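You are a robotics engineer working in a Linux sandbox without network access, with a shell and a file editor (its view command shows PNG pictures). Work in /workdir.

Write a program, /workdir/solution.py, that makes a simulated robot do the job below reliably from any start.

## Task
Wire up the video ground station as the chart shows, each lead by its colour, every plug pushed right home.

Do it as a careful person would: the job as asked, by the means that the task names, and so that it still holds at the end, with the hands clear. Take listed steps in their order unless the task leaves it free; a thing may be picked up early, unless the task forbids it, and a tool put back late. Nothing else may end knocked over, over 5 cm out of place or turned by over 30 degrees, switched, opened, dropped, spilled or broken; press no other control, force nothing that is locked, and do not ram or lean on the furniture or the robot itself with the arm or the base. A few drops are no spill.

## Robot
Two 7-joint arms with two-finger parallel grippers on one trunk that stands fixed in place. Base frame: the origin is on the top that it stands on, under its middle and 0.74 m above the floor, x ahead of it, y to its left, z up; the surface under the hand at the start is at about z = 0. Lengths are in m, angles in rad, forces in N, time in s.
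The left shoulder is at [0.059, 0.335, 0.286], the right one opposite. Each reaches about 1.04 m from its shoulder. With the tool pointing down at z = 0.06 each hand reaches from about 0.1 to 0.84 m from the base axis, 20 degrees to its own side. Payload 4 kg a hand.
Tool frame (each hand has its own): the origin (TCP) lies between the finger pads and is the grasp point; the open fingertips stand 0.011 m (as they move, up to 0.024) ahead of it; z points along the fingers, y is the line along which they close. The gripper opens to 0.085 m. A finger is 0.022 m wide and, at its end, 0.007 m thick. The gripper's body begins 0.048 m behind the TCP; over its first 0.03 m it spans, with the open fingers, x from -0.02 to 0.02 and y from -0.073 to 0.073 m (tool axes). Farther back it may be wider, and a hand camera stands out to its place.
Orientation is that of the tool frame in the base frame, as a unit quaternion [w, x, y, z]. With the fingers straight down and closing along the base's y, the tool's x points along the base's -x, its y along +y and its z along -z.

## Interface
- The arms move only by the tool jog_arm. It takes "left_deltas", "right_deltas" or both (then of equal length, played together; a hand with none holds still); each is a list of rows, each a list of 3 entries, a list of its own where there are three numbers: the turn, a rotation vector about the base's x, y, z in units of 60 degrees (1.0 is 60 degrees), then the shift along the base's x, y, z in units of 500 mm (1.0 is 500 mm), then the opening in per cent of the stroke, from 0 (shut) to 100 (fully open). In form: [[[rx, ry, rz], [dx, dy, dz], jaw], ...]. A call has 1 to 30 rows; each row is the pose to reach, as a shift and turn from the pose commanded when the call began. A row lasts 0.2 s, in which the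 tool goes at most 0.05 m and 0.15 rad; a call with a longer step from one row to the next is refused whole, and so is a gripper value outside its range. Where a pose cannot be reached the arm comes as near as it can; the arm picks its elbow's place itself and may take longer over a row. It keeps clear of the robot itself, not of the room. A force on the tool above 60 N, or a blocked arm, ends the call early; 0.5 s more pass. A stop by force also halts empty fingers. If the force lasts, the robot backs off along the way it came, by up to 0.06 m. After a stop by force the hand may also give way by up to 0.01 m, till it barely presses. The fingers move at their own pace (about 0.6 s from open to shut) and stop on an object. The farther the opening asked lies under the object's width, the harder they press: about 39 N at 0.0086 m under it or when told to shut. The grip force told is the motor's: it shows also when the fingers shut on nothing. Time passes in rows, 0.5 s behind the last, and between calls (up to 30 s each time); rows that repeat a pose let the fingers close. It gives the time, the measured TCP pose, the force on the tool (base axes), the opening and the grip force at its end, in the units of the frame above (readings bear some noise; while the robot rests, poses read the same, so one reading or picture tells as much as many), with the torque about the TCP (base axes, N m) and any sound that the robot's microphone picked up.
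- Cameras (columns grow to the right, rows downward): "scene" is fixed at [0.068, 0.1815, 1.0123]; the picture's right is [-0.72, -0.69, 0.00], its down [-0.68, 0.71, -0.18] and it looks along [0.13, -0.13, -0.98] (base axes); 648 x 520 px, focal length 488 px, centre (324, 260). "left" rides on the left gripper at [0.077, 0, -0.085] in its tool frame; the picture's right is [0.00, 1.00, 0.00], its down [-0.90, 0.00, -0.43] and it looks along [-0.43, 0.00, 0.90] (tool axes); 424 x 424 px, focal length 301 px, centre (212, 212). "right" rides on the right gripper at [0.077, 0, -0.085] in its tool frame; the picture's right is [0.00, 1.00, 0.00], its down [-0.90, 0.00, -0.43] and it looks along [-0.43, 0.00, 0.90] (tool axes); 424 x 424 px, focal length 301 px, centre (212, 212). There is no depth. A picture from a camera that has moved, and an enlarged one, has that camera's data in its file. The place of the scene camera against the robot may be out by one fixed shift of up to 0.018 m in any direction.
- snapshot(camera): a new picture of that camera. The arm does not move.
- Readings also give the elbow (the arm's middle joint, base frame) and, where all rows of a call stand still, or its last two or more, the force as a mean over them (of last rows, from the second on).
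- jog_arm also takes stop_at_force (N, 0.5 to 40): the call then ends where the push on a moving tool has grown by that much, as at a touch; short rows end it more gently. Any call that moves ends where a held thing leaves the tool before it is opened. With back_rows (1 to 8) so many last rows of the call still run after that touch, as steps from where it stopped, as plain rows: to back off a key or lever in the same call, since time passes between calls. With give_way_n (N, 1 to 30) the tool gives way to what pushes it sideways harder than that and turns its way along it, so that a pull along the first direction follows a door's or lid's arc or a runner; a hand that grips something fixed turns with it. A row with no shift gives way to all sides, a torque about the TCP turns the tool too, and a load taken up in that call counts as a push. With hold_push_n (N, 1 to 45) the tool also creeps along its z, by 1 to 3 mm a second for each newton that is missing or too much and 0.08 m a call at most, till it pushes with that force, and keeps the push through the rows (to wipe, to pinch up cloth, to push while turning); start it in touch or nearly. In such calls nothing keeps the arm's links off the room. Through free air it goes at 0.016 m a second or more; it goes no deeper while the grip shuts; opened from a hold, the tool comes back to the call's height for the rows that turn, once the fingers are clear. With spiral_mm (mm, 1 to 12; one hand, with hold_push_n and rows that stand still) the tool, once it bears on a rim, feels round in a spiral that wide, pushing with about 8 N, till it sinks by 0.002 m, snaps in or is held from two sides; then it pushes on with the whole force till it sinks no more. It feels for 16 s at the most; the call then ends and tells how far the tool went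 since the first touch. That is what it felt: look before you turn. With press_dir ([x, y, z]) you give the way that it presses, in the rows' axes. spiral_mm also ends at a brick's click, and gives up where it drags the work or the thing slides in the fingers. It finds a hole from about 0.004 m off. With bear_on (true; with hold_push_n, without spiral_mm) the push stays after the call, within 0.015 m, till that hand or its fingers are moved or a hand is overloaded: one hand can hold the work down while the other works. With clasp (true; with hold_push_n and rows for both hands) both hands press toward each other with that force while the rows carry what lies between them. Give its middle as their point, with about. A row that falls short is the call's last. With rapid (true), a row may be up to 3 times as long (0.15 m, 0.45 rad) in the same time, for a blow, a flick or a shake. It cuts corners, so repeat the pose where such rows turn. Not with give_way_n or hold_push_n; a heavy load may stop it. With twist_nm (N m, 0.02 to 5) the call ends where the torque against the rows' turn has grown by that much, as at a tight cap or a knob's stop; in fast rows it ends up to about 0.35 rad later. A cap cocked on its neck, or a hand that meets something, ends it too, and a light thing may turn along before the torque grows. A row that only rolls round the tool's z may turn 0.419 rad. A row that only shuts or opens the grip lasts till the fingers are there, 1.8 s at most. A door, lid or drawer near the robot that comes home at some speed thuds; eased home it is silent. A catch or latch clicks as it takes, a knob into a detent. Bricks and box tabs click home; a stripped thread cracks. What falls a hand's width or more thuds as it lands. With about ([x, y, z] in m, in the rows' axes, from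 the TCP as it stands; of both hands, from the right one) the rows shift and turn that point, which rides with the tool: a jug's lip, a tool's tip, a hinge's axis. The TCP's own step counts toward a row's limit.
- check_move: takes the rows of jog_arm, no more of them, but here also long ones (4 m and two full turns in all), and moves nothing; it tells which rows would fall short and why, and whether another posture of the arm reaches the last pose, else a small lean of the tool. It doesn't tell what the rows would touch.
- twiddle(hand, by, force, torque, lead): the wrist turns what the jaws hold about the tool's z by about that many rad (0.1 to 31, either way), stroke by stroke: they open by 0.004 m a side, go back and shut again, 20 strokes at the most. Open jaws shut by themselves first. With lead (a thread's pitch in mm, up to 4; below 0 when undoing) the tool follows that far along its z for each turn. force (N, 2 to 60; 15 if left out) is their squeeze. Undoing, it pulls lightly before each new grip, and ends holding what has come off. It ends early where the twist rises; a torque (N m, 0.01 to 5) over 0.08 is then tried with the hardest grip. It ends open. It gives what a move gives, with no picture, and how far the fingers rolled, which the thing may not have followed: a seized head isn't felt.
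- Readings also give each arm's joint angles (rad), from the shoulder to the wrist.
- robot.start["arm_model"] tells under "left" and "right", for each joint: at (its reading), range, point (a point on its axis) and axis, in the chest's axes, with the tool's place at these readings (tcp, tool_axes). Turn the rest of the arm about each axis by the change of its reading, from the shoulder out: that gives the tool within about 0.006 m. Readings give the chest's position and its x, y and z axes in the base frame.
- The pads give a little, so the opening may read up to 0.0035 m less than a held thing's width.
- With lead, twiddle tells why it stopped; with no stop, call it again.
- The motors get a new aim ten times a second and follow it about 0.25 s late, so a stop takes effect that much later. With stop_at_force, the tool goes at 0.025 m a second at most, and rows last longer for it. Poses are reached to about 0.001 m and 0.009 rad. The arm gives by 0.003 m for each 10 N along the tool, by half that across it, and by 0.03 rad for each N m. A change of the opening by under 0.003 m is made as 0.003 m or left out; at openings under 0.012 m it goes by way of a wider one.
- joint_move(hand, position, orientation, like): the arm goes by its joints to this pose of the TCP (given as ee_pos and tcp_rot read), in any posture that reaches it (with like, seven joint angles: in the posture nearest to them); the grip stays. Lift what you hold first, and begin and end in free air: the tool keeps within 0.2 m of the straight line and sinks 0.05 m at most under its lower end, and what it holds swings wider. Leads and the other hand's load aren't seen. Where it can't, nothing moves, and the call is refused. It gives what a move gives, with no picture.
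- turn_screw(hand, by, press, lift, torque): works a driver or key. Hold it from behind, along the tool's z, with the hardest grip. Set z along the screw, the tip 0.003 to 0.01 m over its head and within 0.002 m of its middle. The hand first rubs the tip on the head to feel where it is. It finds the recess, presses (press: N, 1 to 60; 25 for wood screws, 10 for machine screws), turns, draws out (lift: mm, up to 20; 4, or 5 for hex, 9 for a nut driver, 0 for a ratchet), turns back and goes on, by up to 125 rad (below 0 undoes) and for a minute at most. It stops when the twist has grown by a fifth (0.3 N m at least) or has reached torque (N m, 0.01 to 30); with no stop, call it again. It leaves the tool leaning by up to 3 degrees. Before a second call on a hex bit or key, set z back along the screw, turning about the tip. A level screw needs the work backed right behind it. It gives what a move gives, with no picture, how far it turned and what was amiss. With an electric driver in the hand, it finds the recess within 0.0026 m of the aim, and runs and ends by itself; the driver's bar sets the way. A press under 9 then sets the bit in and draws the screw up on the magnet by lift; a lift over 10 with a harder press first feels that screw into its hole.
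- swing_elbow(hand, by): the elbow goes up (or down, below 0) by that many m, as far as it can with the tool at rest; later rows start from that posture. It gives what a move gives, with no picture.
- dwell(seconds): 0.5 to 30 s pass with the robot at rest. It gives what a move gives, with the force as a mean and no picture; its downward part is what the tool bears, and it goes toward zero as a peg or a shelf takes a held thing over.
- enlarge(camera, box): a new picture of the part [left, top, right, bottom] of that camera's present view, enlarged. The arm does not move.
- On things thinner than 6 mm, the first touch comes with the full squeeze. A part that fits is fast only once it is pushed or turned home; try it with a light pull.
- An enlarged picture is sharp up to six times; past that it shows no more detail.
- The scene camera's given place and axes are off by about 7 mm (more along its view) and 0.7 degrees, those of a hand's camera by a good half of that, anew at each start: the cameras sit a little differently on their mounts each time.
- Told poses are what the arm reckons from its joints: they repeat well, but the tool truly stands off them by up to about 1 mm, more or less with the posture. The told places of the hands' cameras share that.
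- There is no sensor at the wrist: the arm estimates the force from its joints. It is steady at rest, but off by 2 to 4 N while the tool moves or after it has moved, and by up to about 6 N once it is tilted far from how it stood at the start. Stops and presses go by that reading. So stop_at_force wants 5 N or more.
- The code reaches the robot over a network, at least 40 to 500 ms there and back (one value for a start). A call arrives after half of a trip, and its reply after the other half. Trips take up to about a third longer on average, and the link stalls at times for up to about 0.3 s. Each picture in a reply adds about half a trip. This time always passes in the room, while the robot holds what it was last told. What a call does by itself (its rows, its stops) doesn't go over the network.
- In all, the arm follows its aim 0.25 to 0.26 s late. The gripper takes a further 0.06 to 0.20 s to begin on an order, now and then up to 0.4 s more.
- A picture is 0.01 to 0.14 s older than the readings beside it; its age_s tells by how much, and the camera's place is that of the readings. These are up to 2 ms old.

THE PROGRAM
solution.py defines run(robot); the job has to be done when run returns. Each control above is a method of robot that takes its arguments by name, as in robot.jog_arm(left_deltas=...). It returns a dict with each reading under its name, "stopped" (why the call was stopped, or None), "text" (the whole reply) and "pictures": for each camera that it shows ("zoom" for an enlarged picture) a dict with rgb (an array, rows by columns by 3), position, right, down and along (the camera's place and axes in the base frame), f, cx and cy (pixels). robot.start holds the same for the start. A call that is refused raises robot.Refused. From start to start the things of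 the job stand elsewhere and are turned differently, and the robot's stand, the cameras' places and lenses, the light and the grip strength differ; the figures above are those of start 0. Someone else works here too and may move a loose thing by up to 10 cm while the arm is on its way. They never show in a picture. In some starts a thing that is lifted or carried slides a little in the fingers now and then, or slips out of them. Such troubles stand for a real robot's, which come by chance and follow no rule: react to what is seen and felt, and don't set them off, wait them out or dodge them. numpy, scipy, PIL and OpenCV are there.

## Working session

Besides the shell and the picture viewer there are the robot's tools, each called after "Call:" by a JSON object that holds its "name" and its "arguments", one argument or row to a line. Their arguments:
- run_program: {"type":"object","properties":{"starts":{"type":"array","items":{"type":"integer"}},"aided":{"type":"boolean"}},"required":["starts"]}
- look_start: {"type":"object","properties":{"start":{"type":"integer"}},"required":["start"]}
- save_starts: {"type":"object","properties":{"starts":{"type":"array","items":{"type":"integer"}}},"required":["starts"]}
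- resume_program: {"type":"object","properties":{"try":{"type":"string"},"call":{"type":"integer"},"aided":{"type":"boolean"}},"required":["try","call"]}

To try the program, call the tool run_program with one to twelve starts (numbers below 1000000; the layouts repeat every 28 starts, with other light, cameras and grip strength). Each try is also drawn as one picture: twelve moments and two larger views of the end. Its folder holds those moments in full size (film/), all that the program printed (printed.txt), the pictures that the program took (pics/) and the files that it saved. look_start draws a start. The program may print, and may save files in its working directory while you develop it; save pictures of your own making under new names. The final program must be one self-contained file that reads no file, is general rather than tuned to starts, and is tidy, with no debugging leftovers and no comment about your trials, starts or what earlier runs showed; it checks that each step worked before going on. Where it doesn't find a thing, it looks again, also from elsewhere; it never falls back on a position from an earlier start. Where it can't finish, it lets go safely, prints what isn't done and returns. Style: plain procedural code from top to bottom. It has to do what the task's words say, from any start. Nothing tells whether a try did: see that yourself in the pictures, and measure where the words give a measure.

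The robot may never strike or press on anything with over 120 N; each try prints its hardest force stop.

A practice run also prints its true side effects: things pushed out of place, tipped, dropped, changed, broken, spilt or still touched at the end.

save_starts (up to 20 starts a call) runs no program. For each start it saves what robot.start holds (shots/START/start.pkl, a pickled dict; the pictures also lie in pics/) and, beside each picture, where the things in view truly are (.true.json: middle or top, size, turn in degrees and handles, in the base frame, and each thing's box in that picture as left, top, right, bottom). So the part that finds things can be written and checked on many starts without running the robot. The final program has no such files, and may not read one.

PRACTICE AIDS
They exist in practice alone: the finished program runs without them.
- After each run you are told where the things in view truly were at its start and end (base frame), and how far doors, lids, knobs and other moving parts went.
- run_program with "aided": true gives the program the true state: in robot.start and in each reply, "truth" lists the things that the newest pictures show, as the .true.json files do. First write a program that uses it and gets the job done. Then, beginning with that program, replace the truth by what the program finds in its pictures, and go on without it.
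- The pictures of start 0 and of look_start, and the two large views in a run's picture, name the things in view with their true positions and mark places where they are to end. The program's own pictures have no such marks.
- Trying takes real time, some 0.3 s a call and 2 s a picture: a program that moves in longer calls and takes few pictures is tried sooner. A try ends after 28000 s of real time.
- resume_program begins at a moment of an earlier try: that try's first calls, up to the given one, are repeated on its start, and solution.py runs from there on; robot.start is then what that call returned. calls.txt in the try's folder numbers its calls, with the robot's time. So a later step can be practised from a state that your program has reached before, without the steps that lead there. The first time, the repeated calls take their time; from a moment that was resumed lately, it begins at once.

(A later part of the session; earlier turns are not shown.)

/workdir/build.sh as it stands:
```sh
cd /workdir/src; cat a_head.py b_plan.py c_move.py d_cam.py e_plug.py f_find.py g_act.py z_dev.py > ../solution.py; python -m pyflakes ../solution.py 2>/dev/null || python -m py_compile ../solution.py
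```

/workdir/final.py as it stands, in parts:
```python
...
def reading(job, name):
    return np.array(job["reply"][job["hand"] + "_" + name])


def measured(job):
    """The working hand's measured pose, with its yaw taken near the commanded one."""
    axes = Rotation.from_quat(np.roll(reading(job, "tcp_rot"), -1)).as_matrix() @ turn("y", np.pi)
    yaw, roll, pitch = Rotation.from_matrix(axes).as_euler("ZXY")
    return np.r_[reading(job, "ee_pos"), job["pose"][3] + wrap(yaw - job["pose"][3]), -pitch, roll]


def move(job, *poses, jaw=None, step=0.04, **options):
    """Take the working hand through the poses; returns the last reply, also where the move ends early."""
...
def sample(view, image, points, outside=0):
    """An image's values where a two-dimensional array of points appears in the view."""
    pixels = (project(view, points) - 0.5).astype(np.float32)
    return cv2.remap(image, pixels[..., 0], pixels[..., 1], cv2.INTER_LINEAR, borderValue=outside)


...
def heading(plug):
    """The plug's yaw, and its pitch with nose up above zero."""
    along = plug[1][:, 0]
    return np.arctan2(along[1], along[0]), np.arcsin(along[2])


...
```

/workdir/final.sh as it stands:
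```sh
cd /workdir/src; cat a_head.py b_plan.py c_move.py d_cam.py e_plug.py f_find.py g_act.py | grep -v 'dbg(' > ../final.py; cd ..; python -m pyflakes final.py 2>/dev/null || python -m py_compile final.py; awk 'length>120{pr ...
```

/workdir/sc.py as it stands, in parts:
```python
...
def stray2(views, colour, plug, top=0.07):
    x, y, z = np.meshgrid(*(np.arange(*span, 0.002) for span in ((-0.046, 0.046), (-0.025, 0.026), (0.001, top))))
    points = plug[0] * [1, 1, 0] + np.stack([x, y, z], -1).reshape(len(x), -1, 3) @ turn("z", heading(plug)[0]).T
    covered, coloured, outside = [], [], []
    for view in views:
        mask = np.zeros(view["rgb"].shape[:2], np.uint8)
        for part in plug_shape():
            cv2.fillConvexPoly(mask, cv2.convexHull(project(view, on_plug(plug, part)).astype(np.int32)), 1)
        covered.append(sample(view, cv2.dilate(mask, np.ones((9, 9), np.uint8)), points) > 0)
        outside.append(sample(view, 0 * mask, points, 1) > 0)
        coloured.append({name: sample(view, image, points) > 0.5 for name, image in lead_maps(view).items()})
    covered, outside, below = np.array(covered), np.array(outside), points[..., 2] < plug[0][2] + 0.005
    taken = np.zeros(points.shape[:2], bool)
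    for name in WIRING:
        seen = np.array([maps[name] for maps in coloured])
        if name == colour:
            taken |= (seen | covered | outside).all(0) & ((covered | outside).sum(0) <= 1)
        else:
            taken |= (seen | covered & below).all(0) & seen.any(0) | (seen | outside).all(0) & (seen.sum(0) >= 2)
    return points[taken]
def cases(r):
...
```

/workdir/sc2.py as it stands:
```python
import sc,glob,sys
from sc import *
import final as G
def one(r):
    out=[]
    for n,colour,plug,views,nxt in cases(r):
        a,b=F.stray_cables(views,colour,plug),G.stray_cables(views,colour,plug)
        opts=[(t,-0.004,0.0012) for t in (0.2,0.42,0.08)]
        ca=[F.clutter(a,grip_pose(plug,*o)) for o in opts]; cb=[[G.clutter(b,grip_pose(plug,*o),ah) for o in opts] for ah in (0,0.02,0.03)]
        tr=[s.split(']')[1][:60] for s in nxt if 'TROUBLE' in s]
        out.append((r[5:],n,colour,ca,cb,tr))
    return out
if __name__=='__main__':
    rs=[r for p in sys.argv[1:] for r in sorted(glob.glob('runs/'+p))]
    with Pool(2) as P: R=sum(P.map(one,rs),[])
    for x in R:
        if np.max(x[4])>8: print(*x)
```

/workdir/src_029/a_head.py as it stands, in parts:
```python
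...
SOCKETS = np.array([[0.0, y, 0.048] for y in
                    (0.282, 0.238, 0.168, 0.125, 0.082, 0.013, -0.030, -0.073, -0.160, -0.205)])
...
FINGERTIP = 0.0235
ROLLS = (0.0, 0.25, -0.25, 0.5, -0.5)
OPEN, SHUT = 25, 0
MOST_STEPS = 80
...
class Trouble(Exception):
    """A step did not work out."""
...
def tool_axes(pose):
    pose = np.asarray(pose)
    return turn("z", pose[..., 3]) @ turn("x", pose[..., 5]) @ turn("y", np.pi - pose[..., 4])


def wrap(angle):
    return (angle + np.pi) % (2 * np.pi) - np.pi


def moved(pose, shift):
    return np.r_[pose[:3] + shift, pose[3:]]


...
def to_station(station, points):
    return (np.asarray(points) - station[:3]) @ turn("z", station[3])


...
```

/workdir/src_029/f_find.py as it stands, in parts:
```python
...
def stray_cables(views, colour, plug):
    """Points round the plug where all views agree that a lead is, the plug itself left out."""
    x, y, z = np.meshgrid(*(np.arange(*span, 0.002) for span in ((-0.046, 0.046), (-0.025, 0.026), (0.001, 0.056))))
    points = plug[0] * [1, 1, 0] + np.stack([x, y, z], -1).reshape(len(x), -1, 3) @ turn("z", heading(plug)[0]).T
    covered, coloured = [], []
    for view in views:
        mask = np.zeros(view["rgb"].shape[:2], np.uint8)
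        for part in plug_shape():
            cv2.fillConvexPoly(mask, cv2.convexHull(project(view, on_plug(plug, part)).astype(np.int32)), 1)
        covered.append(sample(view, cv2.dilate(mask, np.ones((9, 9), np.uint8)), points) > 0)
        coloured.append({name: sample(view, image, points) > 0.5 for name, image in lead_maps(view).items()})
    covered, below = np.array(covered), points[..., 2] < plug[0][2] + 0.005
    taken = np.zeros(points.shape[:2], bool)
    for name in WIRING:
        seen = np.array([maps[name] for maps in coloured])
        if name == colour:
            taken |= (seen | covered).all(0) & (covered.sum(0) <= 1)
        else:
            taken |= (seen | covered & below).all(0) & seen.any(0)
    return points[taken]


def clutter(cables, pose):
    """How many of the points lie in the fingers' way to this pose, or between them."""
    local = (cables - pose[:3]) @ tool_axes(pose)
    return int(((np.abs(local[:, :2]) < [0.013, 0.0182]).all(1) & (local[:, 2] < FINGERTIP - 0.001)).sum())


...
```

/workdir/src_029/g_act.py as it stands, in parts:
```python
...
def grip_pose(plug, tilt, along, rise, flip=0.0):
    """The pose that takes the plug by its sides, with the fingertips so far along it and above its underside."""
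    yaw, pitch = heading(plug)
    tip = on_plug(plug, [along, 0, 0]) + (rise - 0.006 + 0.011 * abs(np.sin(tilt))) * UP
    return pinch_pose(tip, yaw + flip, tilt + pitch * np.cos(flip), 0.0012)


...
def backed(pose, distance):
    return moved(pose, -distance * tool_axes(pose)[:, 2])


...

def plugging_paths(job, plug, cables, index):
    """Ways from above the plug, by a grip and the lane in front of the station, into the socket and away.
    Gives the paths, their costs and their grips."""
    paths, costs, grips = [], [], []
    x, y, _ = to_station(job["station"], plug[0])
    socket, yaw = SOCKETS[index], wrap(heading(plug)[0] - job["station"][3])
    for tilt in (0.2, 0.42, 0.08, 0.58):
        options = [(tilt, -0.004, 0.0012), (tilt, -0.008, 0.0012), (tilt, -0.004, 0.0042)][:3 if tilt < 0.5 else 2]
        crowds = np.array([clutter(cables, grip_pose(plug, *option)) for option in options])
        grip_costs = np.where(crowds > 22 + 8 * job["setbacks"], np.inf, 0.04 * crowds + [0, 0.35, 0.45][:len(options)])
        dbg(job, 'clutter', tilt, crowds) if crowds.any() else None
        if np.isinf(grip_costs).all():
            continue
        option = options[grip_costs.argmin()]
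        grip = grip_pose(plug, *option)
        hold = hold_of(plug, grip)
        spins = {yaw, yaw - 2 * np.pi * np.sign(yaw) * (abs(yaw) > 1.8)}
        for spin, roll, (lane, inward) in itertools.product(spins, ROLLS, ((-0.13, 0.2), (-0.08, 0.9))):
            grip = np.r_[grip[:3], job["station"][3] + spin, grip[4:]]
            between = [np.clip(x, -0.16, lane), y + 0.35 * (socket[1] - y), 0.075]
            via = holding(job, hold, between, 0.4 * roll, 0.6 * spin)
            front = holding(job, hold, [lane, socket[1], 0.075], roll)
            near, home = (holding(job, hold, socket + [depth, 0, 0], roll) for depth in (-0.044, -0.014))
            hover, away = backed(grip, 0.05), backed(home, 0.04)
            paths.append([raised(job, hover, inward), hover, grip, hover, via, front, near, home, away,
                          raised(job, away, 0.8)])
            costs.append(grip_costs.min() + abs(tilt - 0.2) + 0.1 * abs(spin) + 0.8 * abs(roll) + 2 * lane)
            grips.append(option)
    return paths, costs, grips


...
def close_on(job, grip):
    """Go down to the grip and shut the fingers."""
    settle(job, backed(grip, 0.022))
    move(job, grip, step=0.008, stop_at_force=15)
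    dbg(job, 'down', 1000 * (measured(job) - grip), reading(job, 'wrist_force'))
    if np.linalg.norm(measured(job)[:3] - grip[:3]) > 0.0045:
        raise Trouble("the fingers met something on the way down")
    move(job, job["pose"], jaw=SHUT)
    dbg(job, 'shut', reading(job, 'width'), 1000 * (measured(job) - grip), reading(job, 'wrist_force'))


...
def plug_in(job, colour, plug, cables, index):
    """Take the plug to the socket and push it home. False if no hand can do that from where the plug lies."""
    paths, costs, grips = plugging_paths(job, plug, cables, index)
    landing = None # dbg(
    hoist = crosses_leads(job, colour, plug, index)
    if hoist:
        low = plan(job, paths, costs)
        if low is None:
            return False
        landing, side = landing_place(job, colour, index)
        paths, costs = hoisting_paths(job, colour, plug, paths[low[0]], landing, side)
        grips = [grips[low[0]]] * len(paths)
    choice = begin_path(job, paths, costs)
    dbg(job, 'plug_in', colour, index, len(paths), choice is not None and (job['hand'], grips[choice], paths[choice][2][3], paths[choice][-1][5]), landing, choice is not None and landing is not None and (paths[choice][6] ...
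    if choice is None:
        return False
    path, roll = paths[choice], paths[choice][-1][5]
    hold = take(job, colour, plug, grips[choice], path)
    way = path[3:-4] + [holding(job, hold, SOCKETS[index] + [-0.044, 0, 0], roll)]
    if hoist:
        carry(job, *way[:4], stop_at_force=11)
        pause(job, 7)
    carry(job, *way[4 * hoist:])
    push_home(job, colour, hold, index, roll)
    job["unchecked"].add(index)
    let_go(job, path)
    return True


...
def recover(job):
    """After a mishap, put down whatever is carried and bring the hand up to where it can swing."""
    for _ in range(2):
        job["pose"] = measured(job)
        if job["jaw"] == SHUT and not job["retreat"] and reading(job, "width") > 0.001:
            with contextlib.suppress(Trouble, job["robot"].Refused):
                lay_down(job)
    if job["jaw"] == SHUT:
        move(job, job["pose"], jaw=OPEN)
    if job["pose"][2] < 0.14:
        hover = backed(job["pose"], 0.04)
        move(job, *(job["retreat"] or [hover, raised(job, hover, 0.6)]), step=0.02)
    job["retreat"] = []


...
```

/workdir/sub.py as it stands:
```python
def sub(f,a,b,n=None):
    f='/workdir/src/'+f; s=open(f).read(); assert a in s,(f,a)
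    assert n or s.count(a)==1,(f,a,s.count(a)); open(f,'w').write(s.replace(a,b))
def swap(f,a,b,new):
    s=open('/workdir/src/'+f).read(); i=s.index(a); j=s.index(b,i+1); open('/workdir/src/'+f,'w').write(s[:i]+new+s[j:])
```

```bash
cd /workdir && diff -r src src_029 && python - <<'E'
from sub import sub,swap
f='f_find.py'
sub(f,'''    """Points round the plug where all views agree that a lead is, the plug itself left out."""
    x, y, z = np.meshgrid(*(np.arange(*span, 0.002) for span in ((-0.046, 0.046), (-0.025, 0.026), (0.001, 0.056))))''',
'''    """Points round the plug where the views that show them agree that a lead is, the plug itself left out."""
    x, y, z = np.meshgrid(*(np.arange(*span, 0.002) for span in ((-0.046, 0.046), (-0.025, 0.026), (0.001, 0.07))))''')
sub(f,'''    covered, coloured = [], []
''','''    covered, outside, coloured = [], [], []
''')
sub(f,'''        coloured.append({name''','''        outside.append(sample(view, 0 * mask, points, 1) > 0)
        coloured.append({name''')
sub(f,'''    covered, below = np.array(covered), points[..., 2] < plug[0][2] + 0.005''','''    covered, outside, below = np.array(covered), np.array(outside), points[..., 2] < plug[0][2] + 0.005''')
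sub(f,'''            taken |= (seen | covered).all(0) & (covered.sum(0) <= 1)
        else:
            taken |= (seen | covered & below).all(0) & seen.any(0)
''','''            taken |= (seen | covered | outside).all(0) & ((covered | outside).sum(0) <= 1)
        else:
            taken |= (seen | covered & below).all(0) & seen.any(0) | (seen | outside).all(0) & (seen.sum(0) > 1)
''')
sub(f,'''def clutter(cables, pose):
    """How many of the points lie in the fingers' way to this pose, or between them."""
    local = (cables - pose[:3]) @ tool_axes(pose)
''','''def clutter(cables, pose, ahead=0.0):
    """How many of the points lie between the fingers or in their way to this pose, if they come from so far ahead."""
    local = (cables - pose[:3]) @ tool_axes(pose)
    local[:, 0] += ahead * np.interp(FINGERTIP - local[:, 2], [0.022, 0.05], [0, 1])
''')
f='g_act.py'
swap(f,'def plugging_paths','        grip = grip_pose(plug, *option)\n        hold =','''def ways_in(job, plug, cables):
    """For each tilt, the grip with the least cable in its way, as (grip, how far ahead the fingers come down, cost).
    They come down ahead of the grip where that gets them past a cable that arches over the plug's tail."""
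    for tilt in (0.2, 0.42, 0.08, 0.58):
        options = [(tilt, -0.004, 0.0012), (tilt, -0.008, 0.0012), (tilt, -0.004, 0.0042)][:3 if tilt < 0.5 else 2]
        least = np.inf
        for ahead in (0.0, 0.025):
            crowds = np.array([clutter(cables, grip_pose(plug, *option), ahead) for option in options])
            costs = 0.04 * crowds + 3 * ahead + abs(tilt - 0.2) + [0, 0.35, 0.45][:len(options)]
            costs[crowds > 22 + 8 * job["setbacks"]] = np.inf
            dbg(job, 'clutter', tilt, ahead, crowds) if crowds.any() else None
            if costs.min() < least:
                least = costs.min()
                yield options[costs.argmin()], ahead, least


def plugging_paths(job, plug, cables, index):
    """Ways from above the plug, by a grip and the lane in front of the station, into the socket and away.
    Gives the paths, their costs and their grips."""
    paths, costs, grips = [], [], []
    x, y, _ = to_station(job["station"], plug[0])
    socket, yaw = SOCKETS[index], wrap(heading(plug)[0] - job["station"][3])
    for option, ahead, cost in ways_in(job, plug, cables):
''')
sub(f,'''            hover, away = backed(grip, 0.05), backed(home, 0.04)
''','''            hover, away = moved(backed(grip, 0.05), -ahead * tool_axes(grip)[:, 0]), backed(home, 0.04)
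''')
sub(f,'''costs.append(grip_costs.min() + abs(tilt - 0.2) + 0.1''','''costs.append(cost + 0.1''')
sub(f,'''    """Go down to the grip and shut the fingers."""''','''    """Go down to the grip and shut the fingers, gently at first."""''')
sub(f,'''    move(job, job["pose"], jaw=SHUT)
    dbg(job, 'shut', reading(job, 'width'), 1000 * (measured(job) - grip), reading(job, 'wrist_force'))
''','''    for jaw in (GENTLE, SHUT):
        if move(job, job["pose"], jaw=jaw)["stopped"]:
            raise Trouble("the fingers jammed as they shut")
        dbg(job, 'shut' if jaw == SHUT else 'soft', reading(job, 'width'), 1000 * (measured(job) - grip), reading(job, 'wrist_force'))
''')
sub(f,'''    if job["jaw"] == SHUT:
        move(job, job["pose"], jaw=OPEN)''','''    if job["jaw"] != OPEN:
        move(job, job["pose"], jaw=OPEN)''')
sub(f,'''paths[choice][2][3], paths[choice][-1][5]), landing''','''paths[choice][2][3], paths[choice][-1][5], 'AHEAD' * int(np.linalg.norm(paths[choice][1][:3] - paths[choice][2][:3]) > 0.052)), landing''')
sub('a_head.py','OPEN, SHUT = 25, 0','OPEN, GENTLE, SHUT = 25, 12, 0')
E
bash final.sh; sed -i 's/for ah in (0,0.02,0.03)/for ah in (0,0.025)/' sc2.py
python sc2.py '018_*' '020_*' '025_*' 2>&1 | cut -c1-150 | sed 's/_start/ /; s/, / /g'
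```

```text
1392 final.py
018 308 265 red [33 22 46] [[42 31 51] [33 22 46]] []
018 308 326 yellow [0 0 0] [[44 56 15] [0 1 0]] []
018 309 340 yellow [0 0 0] [[0 13 0] [0 0 0]] []
018 313 180 white [2 0 11] [[2 0 11] [10 0 54]] []
018 315 328 yellow [0 0 0] [[31 81 0] [0 0 0]] []
018 317 282 red [92 64 107] [[92 64 107] [92 64 107]] []
018 317 418 yellow [0 0 0] [[7 43 0] [0 0 0]] []
018 319 114 orange [0 0 0] [[0 0 0] [20 0 62]] []
018 319 142 orange [0 0 0] [[0 0 0] [18 0 64]] []
018 319 214 white [0 0 0] [[0 0 0] [1 0 17]] []
018 319 349 yellow [0 0 0] [[0 0 0] [37 0 137]] []
018 327 67 red [24 47 14] [[24 57 14] [0 0 3]] []
018 327 264 red [14 16 16] [[14 16 16] [14 16 16]] []
018 327 344 yellow [170 259 131] [[170 259 131] [169 230 131]] []
018 327 350 yellow [173 236 140] [[173 236 140] [173 221 140]] []
018 332 272 red [23 12 37] [[23 12 37] [23 12 39]] []
018 335 231 orange [0 0 0] [[0 1 0] [4 0 10]] []
018 335 326 green [63 70 56] [[63 70 56] [63 70 56]] []
018 335 353 green [41 35 48] [[41 35 48] [41 35 48]] []
018 335 412 white [23 23 11] [[30 64 11] [0 4 0]] []
018 335 561 yellow [218 346 136] [[229 374 136] [135 183 113]] []
018 335 623 yellow [47 95 26] [[58 270 26] [38 77 22]] [' TROUBLE yellow no hand can get at the yellow lead']
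018 335 651 yellow [66 118 43] [[118 267 43] [55 98 34]] [' TROUBLE yellow the fingers met something on the way down']
018 335 685 yellow [9 12 9] [[9 12 9] [9 12 9]] [' TROUBLE yellow no hand can get at the yellow lead']
018 335 712 yellow [38 89 16] [[101 300 18] [24 65 9]] []
018 335 746 yellow [0 0 0] [[0 60 0] [0 0 0]] []
020 335 105 orange [0 0 0] [[0 0 0] [3 0 10]] []
020 335 382 yellow [11 31 3] [[11 31 3] [11 31 3]] []
020 338 64 red [27 26 18] [[44 48 18] [2 1 6]] []
020 338 276 red [0 0 0] [[0 17 0] [0 0 0]] []
020 338 309 red [2 4 2] [[2 14 2] [2 4 2]] [' TROUBLE red the fingers did not close on the plug alone']
020 338 327 red [5 6 5] [[5 23 5] [5 6 5]] [' TROUBLE red the fingers did not close on the plug alone']
020 338 345 red [7 9 7] [[7 31 7] [7 9 7]] [' TROUBLE red the fingers did not close on the plug alone']
020 338 361 red [15 16 15] [[15 16 15] [15 16 15]] []
020 338 455 yellow [0 0 0] [[0 0 0] [0 0 26]] []
020 339 330 yellow [5 2 7] [[5 2 7] [6 2 34]] []
020 340 65 red [0 0 0] [[0 0 0] [0 0 35]] []
020 340 259 red [194 124 270] [[194 126 273] [630 199 942]] []
020 340 374 yellow [0 0 0] [[97 161 38] [0 1 0]] []
020 346 176 white [379 265 431] [[379 265 431] [379 265 431]] []
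020 346 306 red [40 24 57] [[40 24 57] [40 24 65]] []
020 348 45 red [0 0 0] [[0 0 0] [0 0 47]] []
020 348 284 red [8 0 15] [[8 0 15] [8 0 15]] []
020 349 305 red [193 161 209] [[193 161 209] [209 159 239]] []
020 349 342 red [31 40 22] [[31 40 22] [31 40 22]] []
020 349 429 yellow [35 64 2] [[85 228 6] [0 2 0]] []
020 353 104 orange [61 54 69] [[61 54 69] [61 54 69]] []
020 353 127 orange [27 15 36] [[27 15 36] [27 15 36]] []
020 355 66 red [26 51 12] [[26 64 12] [1 2 2]] []
020 355 267 red [12 9 16] [[12 9 16] [12 9 16]] []
020 355 332 yellow [339 340 306] [[354 355 321] [196 283 156]] []
020 355 338 yellow [16 38 12] [[16 38 12] [16 26 12]] [' TROUBLE yellow the fingers met something on the way down']
020 355 364 yellow [186 211 130] [[226 251 168] [56 124 47]] []
020 355 370 yellow [0 24 0] [[0 28 0] [0 0 0]] []
020 355 399 yellow [0 0 0] [[0 12 0] [0 0 0]] []
020 357 77 orange [0 0 0] [[0 0 0] [5 0 148]] []
020 357 176 white [0 0 0] [[0 0 0] [0 0 80]] []
020 357 373 yellow [0 0 0] [[36 71 0] [0 0 0]] []
020 362 42 yellow [0 0 0] [[0 0 0] [87 7 131]] []
020 362 75 red [0 0 0] [[0 0 0] [27 0 57]] []
020 362 105 orange [0 0 0] [[0 0 0] [28 0 102]] []
020 362 201 white [110 31 166] [[110 31 166] [110 31 166]] []
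020 362 297 red [162 112 206] [[162 112 209] [249 146 236]] []
020 362 336 red [92 116 76] [[117 139 99] [63 70 64]] []
020 362 364 red [9 10 8] [[9 10 8] [9 10 16]] []
020 362 451 yellow [0 0 0] [[3 31 0] [0 0 0]] []
025 402 221 white [364 262 422] [[364 262 422] [364 262 422]] []
025 402 352 red [39 25 52] [[40 26 53] [39 25 52]] []
025 404 51 red [0 0 0] [[0 0 0] [0 0 51]] []
025 404 349 red [12 1 18] [[12 1 18] [12 1 18]] []
025 404 451 yellow [17 10 18] [[50 68 45] [14 7 15]] [' TROUBLE yellow the fingers met something on the way down']
025 404 468 yellow [0 6 0] [[0 11 0] [0 0 0]] []
025 407 99 orange [0 0 0] [[0 0 0] [8 0 27]] []
025 407 304 yellow [0 0 0] [[0 6 0] [58 6 69]] []
025 407 345 yellow [28 28 24] [[87 165 40] [0 4 1]] []
025 410 256 red [81 55 99] [[81 55 99] [81 55 99]] []
025 411 68 red [22 53 15] [[22 59 15] [0 3 5]] []
025 411 261 red [14 16 14] [[14 16 14] [14 16 14]] []
025 411 350 yellow [629 568 633] [[629 571 633] [631 588 608]] []
025 411 357 yellow [173 268 138] [[173 268 138] [173 220 138]] []
025 411 418 yellow [0 2 0] [[8 30 0] [0 1 0]] []
025 412 134 orange [6 0 9] [[6 0 9] [9 0 52]] []
025 412 376 yellow [0 0 0] [[2 41 0] [0 0 0]] []
025 418 42 yellow [0 0 0] [[0 0 0] [104 5 169]] []
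025 418 75 red [0 0 0] [[0 0 0] [15 0 31]] []
025 418 113 orange [0 0 0] [[0 0 0] [0 0 38]] []
025 418 214 white [70 7 97] [[70 7 97] [70 7 97]] []
025 418 311 red [0 0 0] [[0 29 0] [0 0 0]] []
025 418 344 red [60 76 53] [[86 79 79] [58 96 51]] []
025 418 415 red [14 9 20] [[14 17 20] [14 9 20]] []
025 418 483 yellow [83 48 102] [[169 135 184] [88 148 45]] []
025 420 256 red [242 246 211] [[289 289 244] [163 184 172]] []
025 420 283 red [4 0 21] [[4 0 21] [19 0 68]] []
025 420 343 yellow [0 0 0] [[93 162 40] [0 1 0]] []
025 423 293 yellow [0 0 0] [[0 0 0] [4 0 28]] []
025 423 324 yellow [0 0 0] [[0 32 0] [0 0 0]] []
025 429 375 red [30 22 42] [[30 22 42] [30 22 42]] []
025 429 405 yellow [151 118 190] [[151 118 190] [547 144 728]] []
025 429 478 yellow [75 33 89] [[179 185 158] [46 107 22]] []
```

```bash
cd /workdir && bash build.sh
```

```text
(no output)
```

Call:
{"name": "run_program", "arguments": {
  "starts": [517,616,620,623,628,629,631,637,638,640,641,643]
}}

```text
start 517: the program ran to its end; ended at 795 s after 398 calls; force stops 0; side effects: none; picture: runs/033_start517/film.png
truly, at the start (base frame, m): white power lead middle [0.177, 0.396, 0.003]; white power plug middle [0.271, 0.402, 0.006], turned -102.0 degrees; white power plug middle [0.261, 0.353, 0.006], turned -102.0 degrees; green video lead middle [0.231, 0.218, 0.002]; green video plug middle [0.354, 0.22, 0.006], turned -101.0 degrees; green video plug middle [0.345, 0.171, 0.006], turned -101.0 degrees; orange power lead middle [0.224, 0.002, 0.002]; orange power plug middle [0.321, 0.034, 0.006], turned -89.0 degrees; orange power plug middle [0.325, -0.016, 0.006], turned -85.0 degrees; red power lead middle [0.197, -0.03, 0.004]; red power plug middle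 [0.308, -0.071, 0.006], turned -109.0 degrees; red power plug middle [0.287, -0.113, 0.006], turned -116.0 degrees; yellow video lead middle [0.105, -0.15, 0.003]; yellow video plug middle [0.199, -0.127, 0.006], turned -92.0 degrees; yellow video plug middle [0.198, -0.177, 0.006], turned -92.0 degrees; wiring chart middle [0.585, -0.015, 0.133], turned -90.0 degrees
truly, at the end (base frame, m): white power lead middle [0.291, 0.026, 0.023]; white power plug middle [0.376, 0.082, 0.048], turned -90.0 degrees; white power plug middle [0.376, -0.03, 0.048], turned -90.0 degrees; green video lead middle [0.264, -0.015, 0.017]; green video plug middle [0.379, 0.125, 0.048], turned -90.0 degrees; green video plug middle [0.378, -0.16, 0.048], turned -90.0 degrees; orange power lead middle [0.281, -0.139, 0.024]; orange power plug middle [0.376, -0.073, 0.048], turned -90.0 degrees; orange power plug middle [0.376, -0.205, 0.048], turned -90.0 degrees; red power lead middle [0.272, 0.157, 0.038]; red power plug middle [0.376, 0.282, 0.048], turned 90.0 degrees; red power plug middle [0.376, 0.013, 0.048], turned -90.0 degrees; yellow video lead middle [0.318, 0.179, 0.044]; yellow video plug middle [0.379, 0.168, 0.048], turned -90.0 degrees; yellow video plug middle [0.378, 0.238, 0.048], turned -89.0 degrees
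real time 1110 calls 398 troubles 0

start 616: the program ran to its end; ended at 804 s after 402 calls; force stops 0; side effects: none; picture: runs/033_start616/film.png
truly, at the start (base frame, m): white power lead middle [0.249, 0.396, 0.003]; white power plug middle [0.339, 0.368, 0.006], turned -123.0 degrees; white power plug middle [0.312, 0.326, 0.006], turned -123.0 degrees; green video lead middle [0.114, 0.078, 0.003]; green video plug middle [0.201, 0.173, 0.006], turned -54.0 degrees; green video plug middle [0.225, 0.121, 0.006], turned -52.0 degrees; orange power lead middle [0.203, -0.017, 0.004]; orange power plug middle [0.306, -0.006, 0.006], turned -95.0 degrees; orange power plug middle [0.298, -0.056, 0.006], turned -101.0 degrees; red power lead middle [0.194, -0.149, 0.002]; red power plug middle [0.316, -0.139, 0.006], turned -94.0 degrees; red power plug middle [0.307, -0.188, 0.006], turned -100.0 degrees; yellow video lead middle [0.262, -0.251, 0.003]; yellow video plug middle [0.358, -0.24, 0.006], turned -99.0 degrees; yellow video plug middle [0.35, -0.289, 0.006], turned -99.0 degrees; wiring chart middle [0.586, 0.06, 0.133], turned -90.0 degrees
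truly, at the end (base frame, m): white power lead middle [0.291, 0.025, 0.023]; white power plug middle [0.376, 0.082, 0.048], turned -90.0 degrees; white power plug middle [0.376, -0.03, 0.048], turned -90.0 degrees; green video lead middle [0.268, -0.022, 0.016]; green video plug middle [0.378, 0.125, 0.048], turned -90.0 degrees; green video plug middle [0.378, -0.16, 0.048], turned -90.0 degrees; orange power lead middle [0.281, -0.135, 0.023]; orange power plug middle [0.376, -0.073, 0.048], turned -90.0 degrees; orange power plug middle [0.376, -0.205, 0.048], turned -90.0 degrees; red power lead middle [0.302, 0.155, 0.033]; red power plug middle [0.376, 0.282, 0.048], turned 90.0 degrees; red power plug middle [0.376, 0.013, 0.048], turned -91.0 degrees; yellow video lead middle [0.297, 0.21, 0.03]; yellow video plug middle [0.378, 0.168, 0.048], turned -90.0 degrees; yellow video plug middle [0.378, 0.238, 0.048], turned -90.0 degrees
real time 1144 calls 402 troubles 0

start 620: the program ran to its end; ended at 778 s after 413 calls; force stops 0; side effects: none; picture: runs/033_start620/film.png
truly, at the start (base frame, m): white power lead middle [0.214, 0.332, 0.003]; white power plug middle [0.307, 0.346, 0.006], turned -66.0 degrees; green video lead middle [0.144, 0.142, 0.002]; green video plug middle [0.261, 0.182, 0.006], turned -83.0 degrees; green video plug middle [0.267, 0.132, 0.006], turned -83.0 degrees; orange power lead middle [0.223, -0.059, 0.004]; orange power plug middle [0.285, 0.019, 0.006], turned -55.0 degrees; orange power plug middle [0.315, -0.012, 0.006], turned -46.0 degrees; red power lead middle [0.24, -0.098, 0.002]; red power plug middle [0.356, -0.064, 0.006], turned -85.0 degrees; red power plug middle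 [0.359, -0.114, 0.006], turned -86.0 degrees; yellow video lead middle [0.239, -0.157, 0.005]; yellow video plug middle [0.336, -0.165, 0.006], turned -108.0 degrees; yellow video plug middle [0.317, -0.211, 0.006], turned -110.0 degrees; wiring chart middle [0.586, 0.06, 0.133], turned -90.0 degrees
truly, at the end (base frame, m): white power lead middle [0.291, 0.023, 0.023]; white power plug middle [0.376, 0.082, 0.048], turned -90.0 degrees; white power plug middle [0.376, -0.03, 0.048], turned -90.0 degrees; green video lead middle [0.264, -0.018, 0.018]; green video plug middle [0.378, 0.125, 0.048], turned -90.0 degrees; green video plug middle [0.378, -0.16, 0.048], turned -90.0 degrees; orange power lead middle [0.281, -0.139, 0.023]; orange power plug middle [0.376, -0.073, 0.048], turned -90.0 degrees; orange power plug middle [0.376, -0.205, 0.048], turned -90.0 degrees; red power lead middle [0.263, 0.152, 0.017]; red power plug middle [0.376, 0.282, 0.048], turned -90.0 degrees; red power plug middle [0.376, 0.013, 0.048], turned -90.0 degrees; yellow video lead middle [0.297, 0.195, 0.034]; yellow video plug middle [0.378, 0.168, 0.048], turned 73.0 degrees; yellow video plug middle [0.378, 0.238, 0.048], turned -90.0 degrees
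real time 1115 calls 413 troubles 0

start 623: the program ran to its end; ended at 922 s after 467 calls; force stops 0; side effects: none; picture: runs/033_start623/film.png
truly, at the start (base frame, m): white power lead middle [0.177, 0.355, 0.003]; white power plug middle [0.267, 0.385, 0.006], turned -87.0 degrees; white power plug middle [0.269, 0.335, 0.006], turned -87.0 degrees; green video lead middle [0.192, 0.164, 0.002]; green video plug middle [0.315, 0.151, 0.006], turned -108.0 degrees; green video plug middle [0.3, 0.104, 0.006], turned -108.0 degrees; orange power lead middle [0.186, 0.007, 0.004]; orange power plug middle [0.296, 0.034, 0.006], turned -87.0 degrees; orange power plug middle [0.277, -0.024, 0.006], turned -90.0 degrees; red power lead middle [0.172, -0.111, 0.002]; red power plug middle [0.278, -0.061, 0.006], turned -80.0 degrees; red power plug middle [0.297, -0.107, 0.006], turned -77.0 degrees; yellow video lead middle [0.235, -0.26, 0.003]; yellow video plug middle [0.327, -0.233, 0.006], turned -89.0 degrees; yellow video plug middle [0.328, -0.283, 0.006], turned -89.0 degrees; wiring chart middle [0.585, 0.09, 0.133], turned -90.0 degrees
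truly, at the end (base frame, m): white power lead middle [0.291, 0.026, 0.024]; white power plug middle [0.376, 0.082, 0.048], turned -90.0 degrees; white power plug middle [0.376, -0.03, 0.048], turned -90.0 degrees; green video lead middle [0.264, -0.02, 0.018]; green video plug middle [0.378, 0.125, 0.048], turned -90.0 degrees; green video plug middle [0.378, -0.16, 0.048], turned -90.0 degrees; orange power lead middle [0.281, -0.14, 0.024]; orange power plug middle [0.376, -0.073, 0.048], turned -90.0 degrees; orange power plug middle [0.376, -0.205, 0.048], turned -90.0 degrees; red power lead middle [0.263, 0.145, 0.017]; red power plug middle [0.376, 0.282, 0.048], turned -90.0 degrees; red power plug middle [0.376, 0.013, 0.048], turned -90.0 degrees; yellow video lead middle [0.297, 0.198, 0.032]; yellow video plug middle [0.379, 0.168, 0.048], turned 50.0 degrees; yellow video plug middle [0.379, 0.238, 0.048], turned -90.0 degrees
real time 1187 calls 467 troubles 0

start 628: the program ran to its end; ended at 1086 s after 491 calls; force stops 0; side effects: none; picture: runs/033_start628/film.png
truly, at the start (base frame, m): white power lead middle [0.246, 0.41, 0.003]; white power plug middle [0.338, 0.429, 0.006], turned -94.0 degrees; white power plug middle [0.335, 0.379, 0.006], turned -94.0 degrees; green video lead middle [0.258, 0.242, 0.002]; green video plug middle [0.379, 0.215, 0.006], turned -114.0 degrees; green video plug middle [0.358, 0.17, 0.006], turned -114.0 degrees; orange power lead middle [0.284, -0.031, 0.002]; orange power plug middle [0.36, 0.039, 0.006], turned -61.0 degrees; orange power plug middle [0.383, -0.005, 0.006], turned -61.0 degrees; red power lead middle [0.265, -0.101, 0.005]; red power plug middle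 [0.396, -0.065, 0.006], turned -84.0 degrees; red power plug middle [0.401, -0.115, 0.006], turned -84.0 degrees; yellow video lead middle [0.24, -0.172, 0.003]; yellow video plug middle [0.335, -0.154, 0.006], turned -95.0 degrees; yellow video plug middle [0.331, -0.204, 0.006], turned -95.0 degrees; wiring chart middle [0.636, 0.11, 0.133], turned -90.0 degrees
truly, at the end (base frame, m): white power lead middle [0.341, 0.076, 0.023]; white power plug middle [0.426, 0.132, 0.048], turned -90.0 degrees; white power plug middle [0.426, 0.02, 0.048], turned -90.0 degrees; green video lead middle [0.314, 0.028, 0.018]; green video plug middle [0.429, 0.175, 0.048], turned -90.0 degrees; green video plug middle [0.428, -0.11, 0.048], turned -90.0 degrees; orange power lead middle [0.331, -0.087, 0.023]; orange power plug middle [0.426, -0.023, 0.048], turned -90.0 degrees; orange power plug middle [0.426, -0.155, 0.048], turned -90.0 degrees; red power lead middle [0.305, 0.194, 0.017]; red power plug middle [0.426, 0.332, 0.048], turned -90.0 degrees; red power plug middle [0.426, 0.063, 0.048], turned -90.0 degrees; yellow video lead middle [0.345, 0.247, 0.035]; yellow video plug middle [0.429, 0.218, 0.048], turned -2.0 degrees; yellow video plug middle [0.429, 0.288, 0.048], turned -90.0 degrees
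real time 1327 calls 491 troubles 0

start 629: the program ran to its end; ended at 894 s after 442 calls; force stops 0; side effects: none; picture: runs/033_start629/film.png
truly, at the start (base frame, m): white power lead middle [0.177, 0.396, 0.003]; white power plug middle [0.271, 0.402, 0.006], turned -102.0 degrees; white power plug middle [0.261, 0.353, 0.006], turned -102.0 degrees; green video lead middle [0.23, 0.219, 0.002]; green video plug middle [0.354, 0.221, 0.006], turned -101.0 degrees; green video plug middle [0.345, 0.171, 0.006], turned -101.0 degrees; orange power lead middle [0.224, 0.002, 0.002]; orange power plug middle [0.321, 0.034, 0.006], turned -89.0 degrees; orange power plug middle [0.325, -0.016, 0.006], turned -85.0 degrees; red power lead middle [0.197, -0.03, 0.004]; red power plug middle [0.308, -0.07, 0.006], turned -109.0 degrees; red power plug middle [0.287, -0.112, 0.006], turned -116.0 degrees; yellow video lead middle [0.105, -0.15, 0.003]; yellow video plug middle [0.199, -0.127, 0.006], turned -92.0 degrees; yellow video plug middle [0.198, -0.177, 0.006], turned -92.0 degrees; wiring chart middle [0.585, -0.015, 0.133], turned -90.0 degrees
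truly, at the end (base frame, m): white power lead middle [0.29, 0.025, 0.024]; white power plug middle [0.376, 0.082, 0.048], turned -90.0 degrees; white power plug middle [0.376, -0.03, 0.048], turned -90.0 degrees; green video lead middle [0.262, -0.011, 0.019]; green video plug middle [0.378, 0.125, 0.048], turned -90.0 degrees; green video plug middle [0.378, -0.16, 0.048], turned -90.0 degrees; orange power lead middle [0.281, -0.139, 0.024]; orange power plug middle [0.376, -0.073, 0.048], turned -90.0 degrees; orange power plug middle [0.376, -0.205, 0.048], turned -90.0 degrees; red power lead middle [0.31, 0.18, 0.03]; red power plug middle [0.376, 0.282, 0.048], turned 90.0 degrees; red power plug middle [0.376, 0.013, 0.048], turned -90.0 degrees; yellow video lead middle [0.303, 0.193, 0.03]; yellow video plug middle [0.378, 0.168, 0.048], turned -90.0 degrees; yellow video plug middle [0.378, 0.238, 0.048], turned -90.0 degrees
real time 1218 calls 442 troubles 0

start 631: the program ran to its end; ended at 819 s after 403 calls; force stops 0; side effects: none; picture: runs/033_start631/film.png
truly, at the start (base frame, m): white power lead middle [0.193, 0.395, 0.003]; white power plug middle [0.287, 0.388, 0.006], turned -110.0 degrees; white power plug middle [0.27, 0.341, 0.006], turned -110.0 degrees; green video lead middle [0.219, 0.12, 0.003]; green video plug middle [0.314, 0.199, 0.006], turned -61.0 degrees; green video plug middle [0.338, 0.155, 0.006], turned -61.0 degrees; orange power lead middle [0.235, 0.048, 0.004]; orange power plug middle [0.344, 0.037, 0.006], turned -111.0 degrees; orange power plug middle [0.313, -0.008, 0.006], turned -105.0 degrees; red power lead middle [0.187, -0.062, 0.003]; red power plug middle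 [0.303, -0.098, 0.006], turned -119.0 degrees; red power plug middle [0.279, -0.144, 0.006], turned -120.0 degrees; yellow video lead middle [0.256, -0.234, 0.003]; yellow video plug middle [0.349, -0.258, 0.006], turned -119.0 degrees; yellow video plug middle [0.325, -0.302, 0.006], turned -119.0 degrees; wiring chart middle [0.586, 0.06, 0.133], turned -90.0 degrees
truly, at the end (base frame, m): white power lead middle [0.291, 0.025, 0.023]; white power plug middle [0.376, 0.082, 0.048], turned -90.0 degrees; white power plug middle [0.376, -0.03, 0.048], turned -90.0 degrees; green video lead middle [0.274, -0.031, 0.021]; green video plug middle [0.378, 0.125, 0.048], turned -90.0 degrees; green video plug middle [0.378, -0.16, 0.048], turned -90.0 degrees; orange power lead middle [0.284, -0.145, 0.034]; orange power plug middle [0.376, -0.073, 0.048], turned -90.0 degrees; orange power plug middle [0.376, -0.205, 0.048], turned -90.0 degrees; red power lead middle [0.264, 0.153, 0.017]; red power plug middle [0.376, 0.282, 0.048], turned -90.0 degrees; red power plug middle [0.376, 0.013, 0.048], turned -90.0 degrees; yellow video lead middle [0.307, 0.185, 0.034]; yellow video plug middle [0.378, 0.168, 0.048], turned -90.0 degrees; yellow video plug middle [0.378, 0.238, 0.048], turned -90.0 degrees
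real time 1125 calls 403 troubles 0

start 637: the program ran to its end; ended at 762 s after 397 calls; force stops 0; side effects: none; picture: runs/033_start637/film.png
truly, at the start (base frame, m): white power lead middle [0.267, 0.263, 0.003]; white power plug middle [0.352, 0.305, 0.006], turned -80.0 degrees; white power plug middle [0.36, 0.255, 0.006], turned -80.0 degrees; green video lead middle [0.187, 0.135, 0.002]; green video plug middle [0.307, 0.162, 0.006], turned -89.0 degrees; green video plug middle [0.308, 0.111, 0.006], turned -89.0 degrees; orange power lead middle [0.251, -0.037, 0.002]; orange power plug middle [0.341, 0.012, 0.006], turned -76.0 degrees; orange power plug middle [0.354, -0.036, 0.006], turned -76.0 degrees; red power lead middle [0.194, -0.094, 0.003]; red power plug middle [0.312, -0.111, 0.006], turned -108.0 degrees; red power plug middle [0.297, -0.159, 0.006], turned -106.0 degrees; yellow video lead middle [0.189, -0.29, 0.003]; yellow video plug middle [0.274, -0.245, 0.006], turned -78.0 degrees; yellow video plug middle [0.285, -0.294, 0.006], turned -78.0 degrees; wiring chart middle [0.586, 0.06, 0.133], turned -90.0 degrees
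truly, at the end (base frame, m): white power lead middle [0.291, 0.025, 0.022]; white power plug middle [0.376, 0.082, 0.048], turned -90.0 degrees; white power plug middle [0.376, -0.03, 0.048], turned -90.0 degrees; green video lead middle [0.264, -0.021, 0.018]; green video plug middle [0.379, 0.125, 0.048], turned -90.0 degrees; green video plug middle [0.378, -0.16, 0.048], turned -90.0 degrees; orange power lead middle [0.281, -0.138, 0.023]; orange power plug middle [0.376, -0.073, 0.048], turned -90.0 degrees; orange power plug middle [0.376, -0.205, 0.048], turned -90.0 degrees; red power lead middle [0.262, 0.147, 0.016]; red power plug middle [0.376, 0.282, 0.048], turned -90.0 degrees; red power plug middle [0.376, 0.013, 0.048], turned -90.0 degrees; yellow video lead middle [0.29, 0.208, 0.024]; yellow video plug middle [0.379, 0.238, 0.048], turned -90.0 degrees; yellow video plug middle [0.378, 0.168, 0.048], turned -90.0 degrees
real time 1087 calls 397 troubles 0

start 638: the program ran to its end; ended at 1270 s after 572 calls; force stops 0; side effects: none; picture: runs/033_start638/film.png
truly, at the start (base frame, m): white power lead middle [0.182, 0.412, 0.003]; white power plug middle [0.274, 0.43, 0.006], turned -95.0 degrees; white power plug middle [0.27, 0.38, 0.006], turned -95.0 degrees; green video lead middle [0.222, 0.311, 0.003]; green video plug middle [0.354, 0.262, 0.006], turned -125.0 degrees; green video plug middle [0.325, 0.221, 0.006], turned -125.0 degrees; orange power lead middle [0.222, 0.123, 0.002]; orange power plug middle [0.32, 0.097, 0.006], turned -115.0 degrees; orange power plug middle [0.299, 0.053, 0.006], turned -122.0 degrees; red power lead middle [0.151, 0.011, 0.002]; red power plug middle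 [0.272, 0.004, 0.006], turned -106.0 degrees; red power plug middle [0.259, -0.045, 0.006], turned -106.0 degrees; yellow video lead middle [0.225, -0.096, 0.003]; yellow video plug middle [0.321, -0.102, 0.006], turned -109.0 degrees; yellow video plug middle [0.305, -0.149, 0.006], turned -109.0 degrees; wiring chart middle [0.588, 0.171, 0.133], turned -90.0 degrees
truly, at the end (base frame, m): white power lead middle [0.291, 0.125, 0.024]; white power plug middle [0.376, 0.182, 0.048], turned -90.0 degrees; white power plug middle [0.376, 0.07, 0.048], turned -90.0 degrees; green video lead middle [0.255, 0.084, 0.019]; green video plug middle [0.379, 0.225, 0.048], turned -90.0 degrees; green video plug middle [0.378, -0.06, 0.048], turned -90.0 degrees; orange power lead middle [0.28, -0.039, 0.024]; orange power plug middle [0.376, 0.027, 0.048], turned -90.0 degrees; orange power plug middle [0.376, -0.105, 0.048], turned -90.0 degrees; red power lead middle [0.263, 0.249, 0.018]; red power plug middle [0.376, 0.382, 0.048], turned -90.0 degrees; red power plug middle [0.376, 0.113, 0.048], turned -90.0 degrees; yellow video lead middle [0.326, 0.285, 0.037]; yellow video plug middle [0.379, 0.268, 0.048], turned 94.0 degrees; yellow video plug middle [0.379, 0.338, 0.048], turned -90.0 degrees
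real time 1552 calls 572 troubles 0

start 640: the program ran to its end; ended at 761 s after 382 calls; force stops 0; side effects: none; picture: runs/033_start640/film.png
truly, at the start (base frame, m): white power lead middle [0.268, 0.343, 0.003]; white power plug middle [0.359, 0.368, 0.006], turned -90.0 degrees; white power plug middle [0.359, 0.318, 0.006], turned -90.0 degrees; green video lead middle [0.169, 0.1, 0.003]; green video plug middle [0.274, 0.166, 0.006], turned -70.0 degrees; green video plug middle [0.292, 0.119, 0.006], turned -69.0 degrees; orange power lead middle [0.205, 0.066, 0.002]; orange power plug middle [0.316, 0.073, 0.006], turned -100.0 degrees; orange power plug middle [0.286, 0.008, 0.006], turned -104.0 degrees; red power lead middle [0.217, -0.114, 0.002]; red power plug middle [0.333, -0.08, 0.006], turned -86.0 degrees; red power plug middle [0.337, -0.13, 0.006], turned -86.0 degrees; yellow video lead middle [0.228, -0.269, 0.003]; yellow video plug middle [0.322, -0.289, 0.006], turned -118.0 degrees; yellow video plug middle [0.299, -0.334, 0.006], turned -117.0 degrees; wiring chart middle [0.586, 0.06, 0.133], turned -90.0 degrees
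truly, at the end (base frame, m): white power lead middle [0.291, 0.024, 0.023]; white power plug middle [0.376, 0.082, 0.048], turned -90.0 degrees; white power plug middle [0.376, -0.03, 0.048], turned -90.0 degrees; green video lead middle [0.265, -0.023, 0.017]; green video plug middle [0.378, 0.125, 0.048], turned -90.0 degrees; green video plug middle [0.378, -0.16, 0.048], turned -90.0 degrees; orange power lead middle [0.281, -0.138, 0.024]; orange power plug middle [0.376, -0.073, 0.048], turned -90.0 degrees; orange power plug middle [0.376, -0.205, 0.048], turned -90.0 degrees; red power lead middle [0.264, 0.152, 0.018]; red power plug middle [0.376, 0.282, 0.049], turned -90.0 degrees; red power plug middle [0.376, 0.013, 0.048], turned -90.0 degrees; yellow video lead middle [0.29, 0.206, 0.025]; yellow video plug middle [0.378, 0.238, 0.048], turned -90.0 degrees; yellow video plug middle [0.378, 0.168, 0.048], turned -90.0 degrees
real time 1070 calls 382 troubles 0

start 641: the program ran to its end; ended at 1034 s after 483 calls; force stops 0; side effects: none; picture: runs/033_start641/film.png
truly, at the start (base frame, m): white power lead middle [0.377, 0.449, 0.003]; white power plug middle [0.461, 0.491, 0.006], turned -79.0 degrees; white power plug middle [0.471, 0.442, 0.006], turned -79.0 degrees; green video lead middle [0.294, 0.229, 0.003]; green video plug middle [0.381, 0.318, 0.006], turned -56.0 degrees; green video plug middle [0.409, 0.277, 0.006], turned -55.0 degrees; orange power lead middle [0.296, 0.116, 0.003]; orange power plug middle [0.398, 0.101, 0.006], turned -113.0 degrees; orange power plug middle [0.379, 0.054, 0.006], turned -113.0 degrees; red power lead middle [0.185, -0.017, 0.002]; red power plug middle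 [0.292, 0.039, 0.006], turned -74.0 degrees; red power plug middle [0.306, -0.009, 0.006], turned -74.0 degrees; yellow video lead middle [0.279, -0.101, 0.003]; yellow video plug middle [0.373, -0.122, 0.006], turned -118.0 degrees; yellow video plug middle [0.35, -0.166, 0.006], turned -118.0 degrees; wiring chart middle [0.636, 0.16, 0.133], turned -90.0 degrees
truly, at the end (base frame, m): white power lead middle [0.341, 0.126, 0.024]; white power plug middle [0.426, 0.182, 0.048], turned -90.0 degrees; white power plug middle [0.426, 0.07, 0.048], turned -90.0 degrees; green video lead middle [0.324, 0.079, 0.019]; green video plug middle [0.429, 0.225, 0.048], turned -90.0 degrees; green video plug middle [0.428, -0.06, 0.048], turned -90.0 degrees; orange power lead middle [0.332, -0.051, 0.021]; orange power plug middle [0.426, 0.027, 0.048], turned -90.0 degrees; orange power plug middle [0.426, -0.105, 0.048], turned -90.0 degrees; red power lead middle [0.312, 0.248, 0.018]; red power plug middle [0.426, 0.382, 0.048], turned -90.0 degrees; red power plug middle [0.426, 0.113, 0.049], turned -90.0 degrees; yellow video lead middle [0.345, 0.293, 0.036]; yellow video plug middle [0.428, 0.268, 0.048], turned 47.0 degrees; yellow video plug middle [0.429, 0.338, 0.048], turned -90.0 degrees
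real time 1367 calls 483 troubles 0

start 643: the program ran to its end; ended at 925 s after 423 calls; force stops 0; side effects: none; picture: runs/033_start643/film.png
truly, at the start (base frame, m): white power lead middle [0.261, 0.344, 0.003]; white power plug middle [0.353, 0.321, 0.006], turned -117.0 degrees; white power plug middle [0.328, 0.278, 0.006], turned -119.0 degrees; green video lead middle [0.188, 0.248, 0.003]; green video plug middle [0.304, 0.206, 0.006], turned -122.0 degrees; green video plug middle [0.278, 0.159, 0.006], turned -124.0 degrees; orange power lead middle [0.313, -0.044, 0.002]; orange power plug middle [0.384, 0.031, 0.006], turned -59.0 degrees; orange power plug middle [0.411, -0.012, 0.006], turned -58.0 degrees; red power lead middle [0.272, -0.113, 0.004]; red power plug middle [0.394, -0.089, 0.006], turned -92.0 degrees; red power plug middle [0.388, -0.14, 0.006], turned -88.0 degrees; yellow video lead middle [0.299, -0.225, 0.004]; yellow video plug middle [0.395, -0.232, 0.006], turned -108.0 degrees; yellow video plug middle [0.379, -0.279, 0.006], turned -108.0 degrees; wiring chart middle [0.636, 0.06, 0.133], turned -90.0 degrees
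truly, at the end (base frame, m): white power lead middle [0.341, 0.025, 0.024]; white power plug middle [0.426, 0.082, 0.049], turned -90.0 degrees; white power plug middle [0.426, -0.03, 0.048], turned -90.0 degrees; green video lead middle [0.357, -0.045, 0.03]; green video plug middle [0.428, -0.16, 0.048], turned -90.0 degrees; green video plug middle [0.428, 0.125, 0.048], turned -90.0 degrees; orange power lead middle [0.333, -0.14, 0.021]; orange power plug middle [0.426, -0.073, 0.048], turned -90.0 degrees; orange power plug middle [0.426, -0.205, 0.048], turned -90.0 degrees; red power lead middle [0.324, 0.121, 0.017]; red power plug middle [0.426, 0.282, 0.049], turned -90.0 degrees; red power plug middle [0.426, 0.013, 0.048], turned -90.0 degrees; yellow video lead middle [0.357, 0.185, 0.035]; yellow video plug middle [0.428, 0.168, 0.048], turned -90.0 degrees; yellow video plug middle [0.428, 0.238, 0.048], turned -90.0 degrees
real time 1298 calls 423 troubles 0
```

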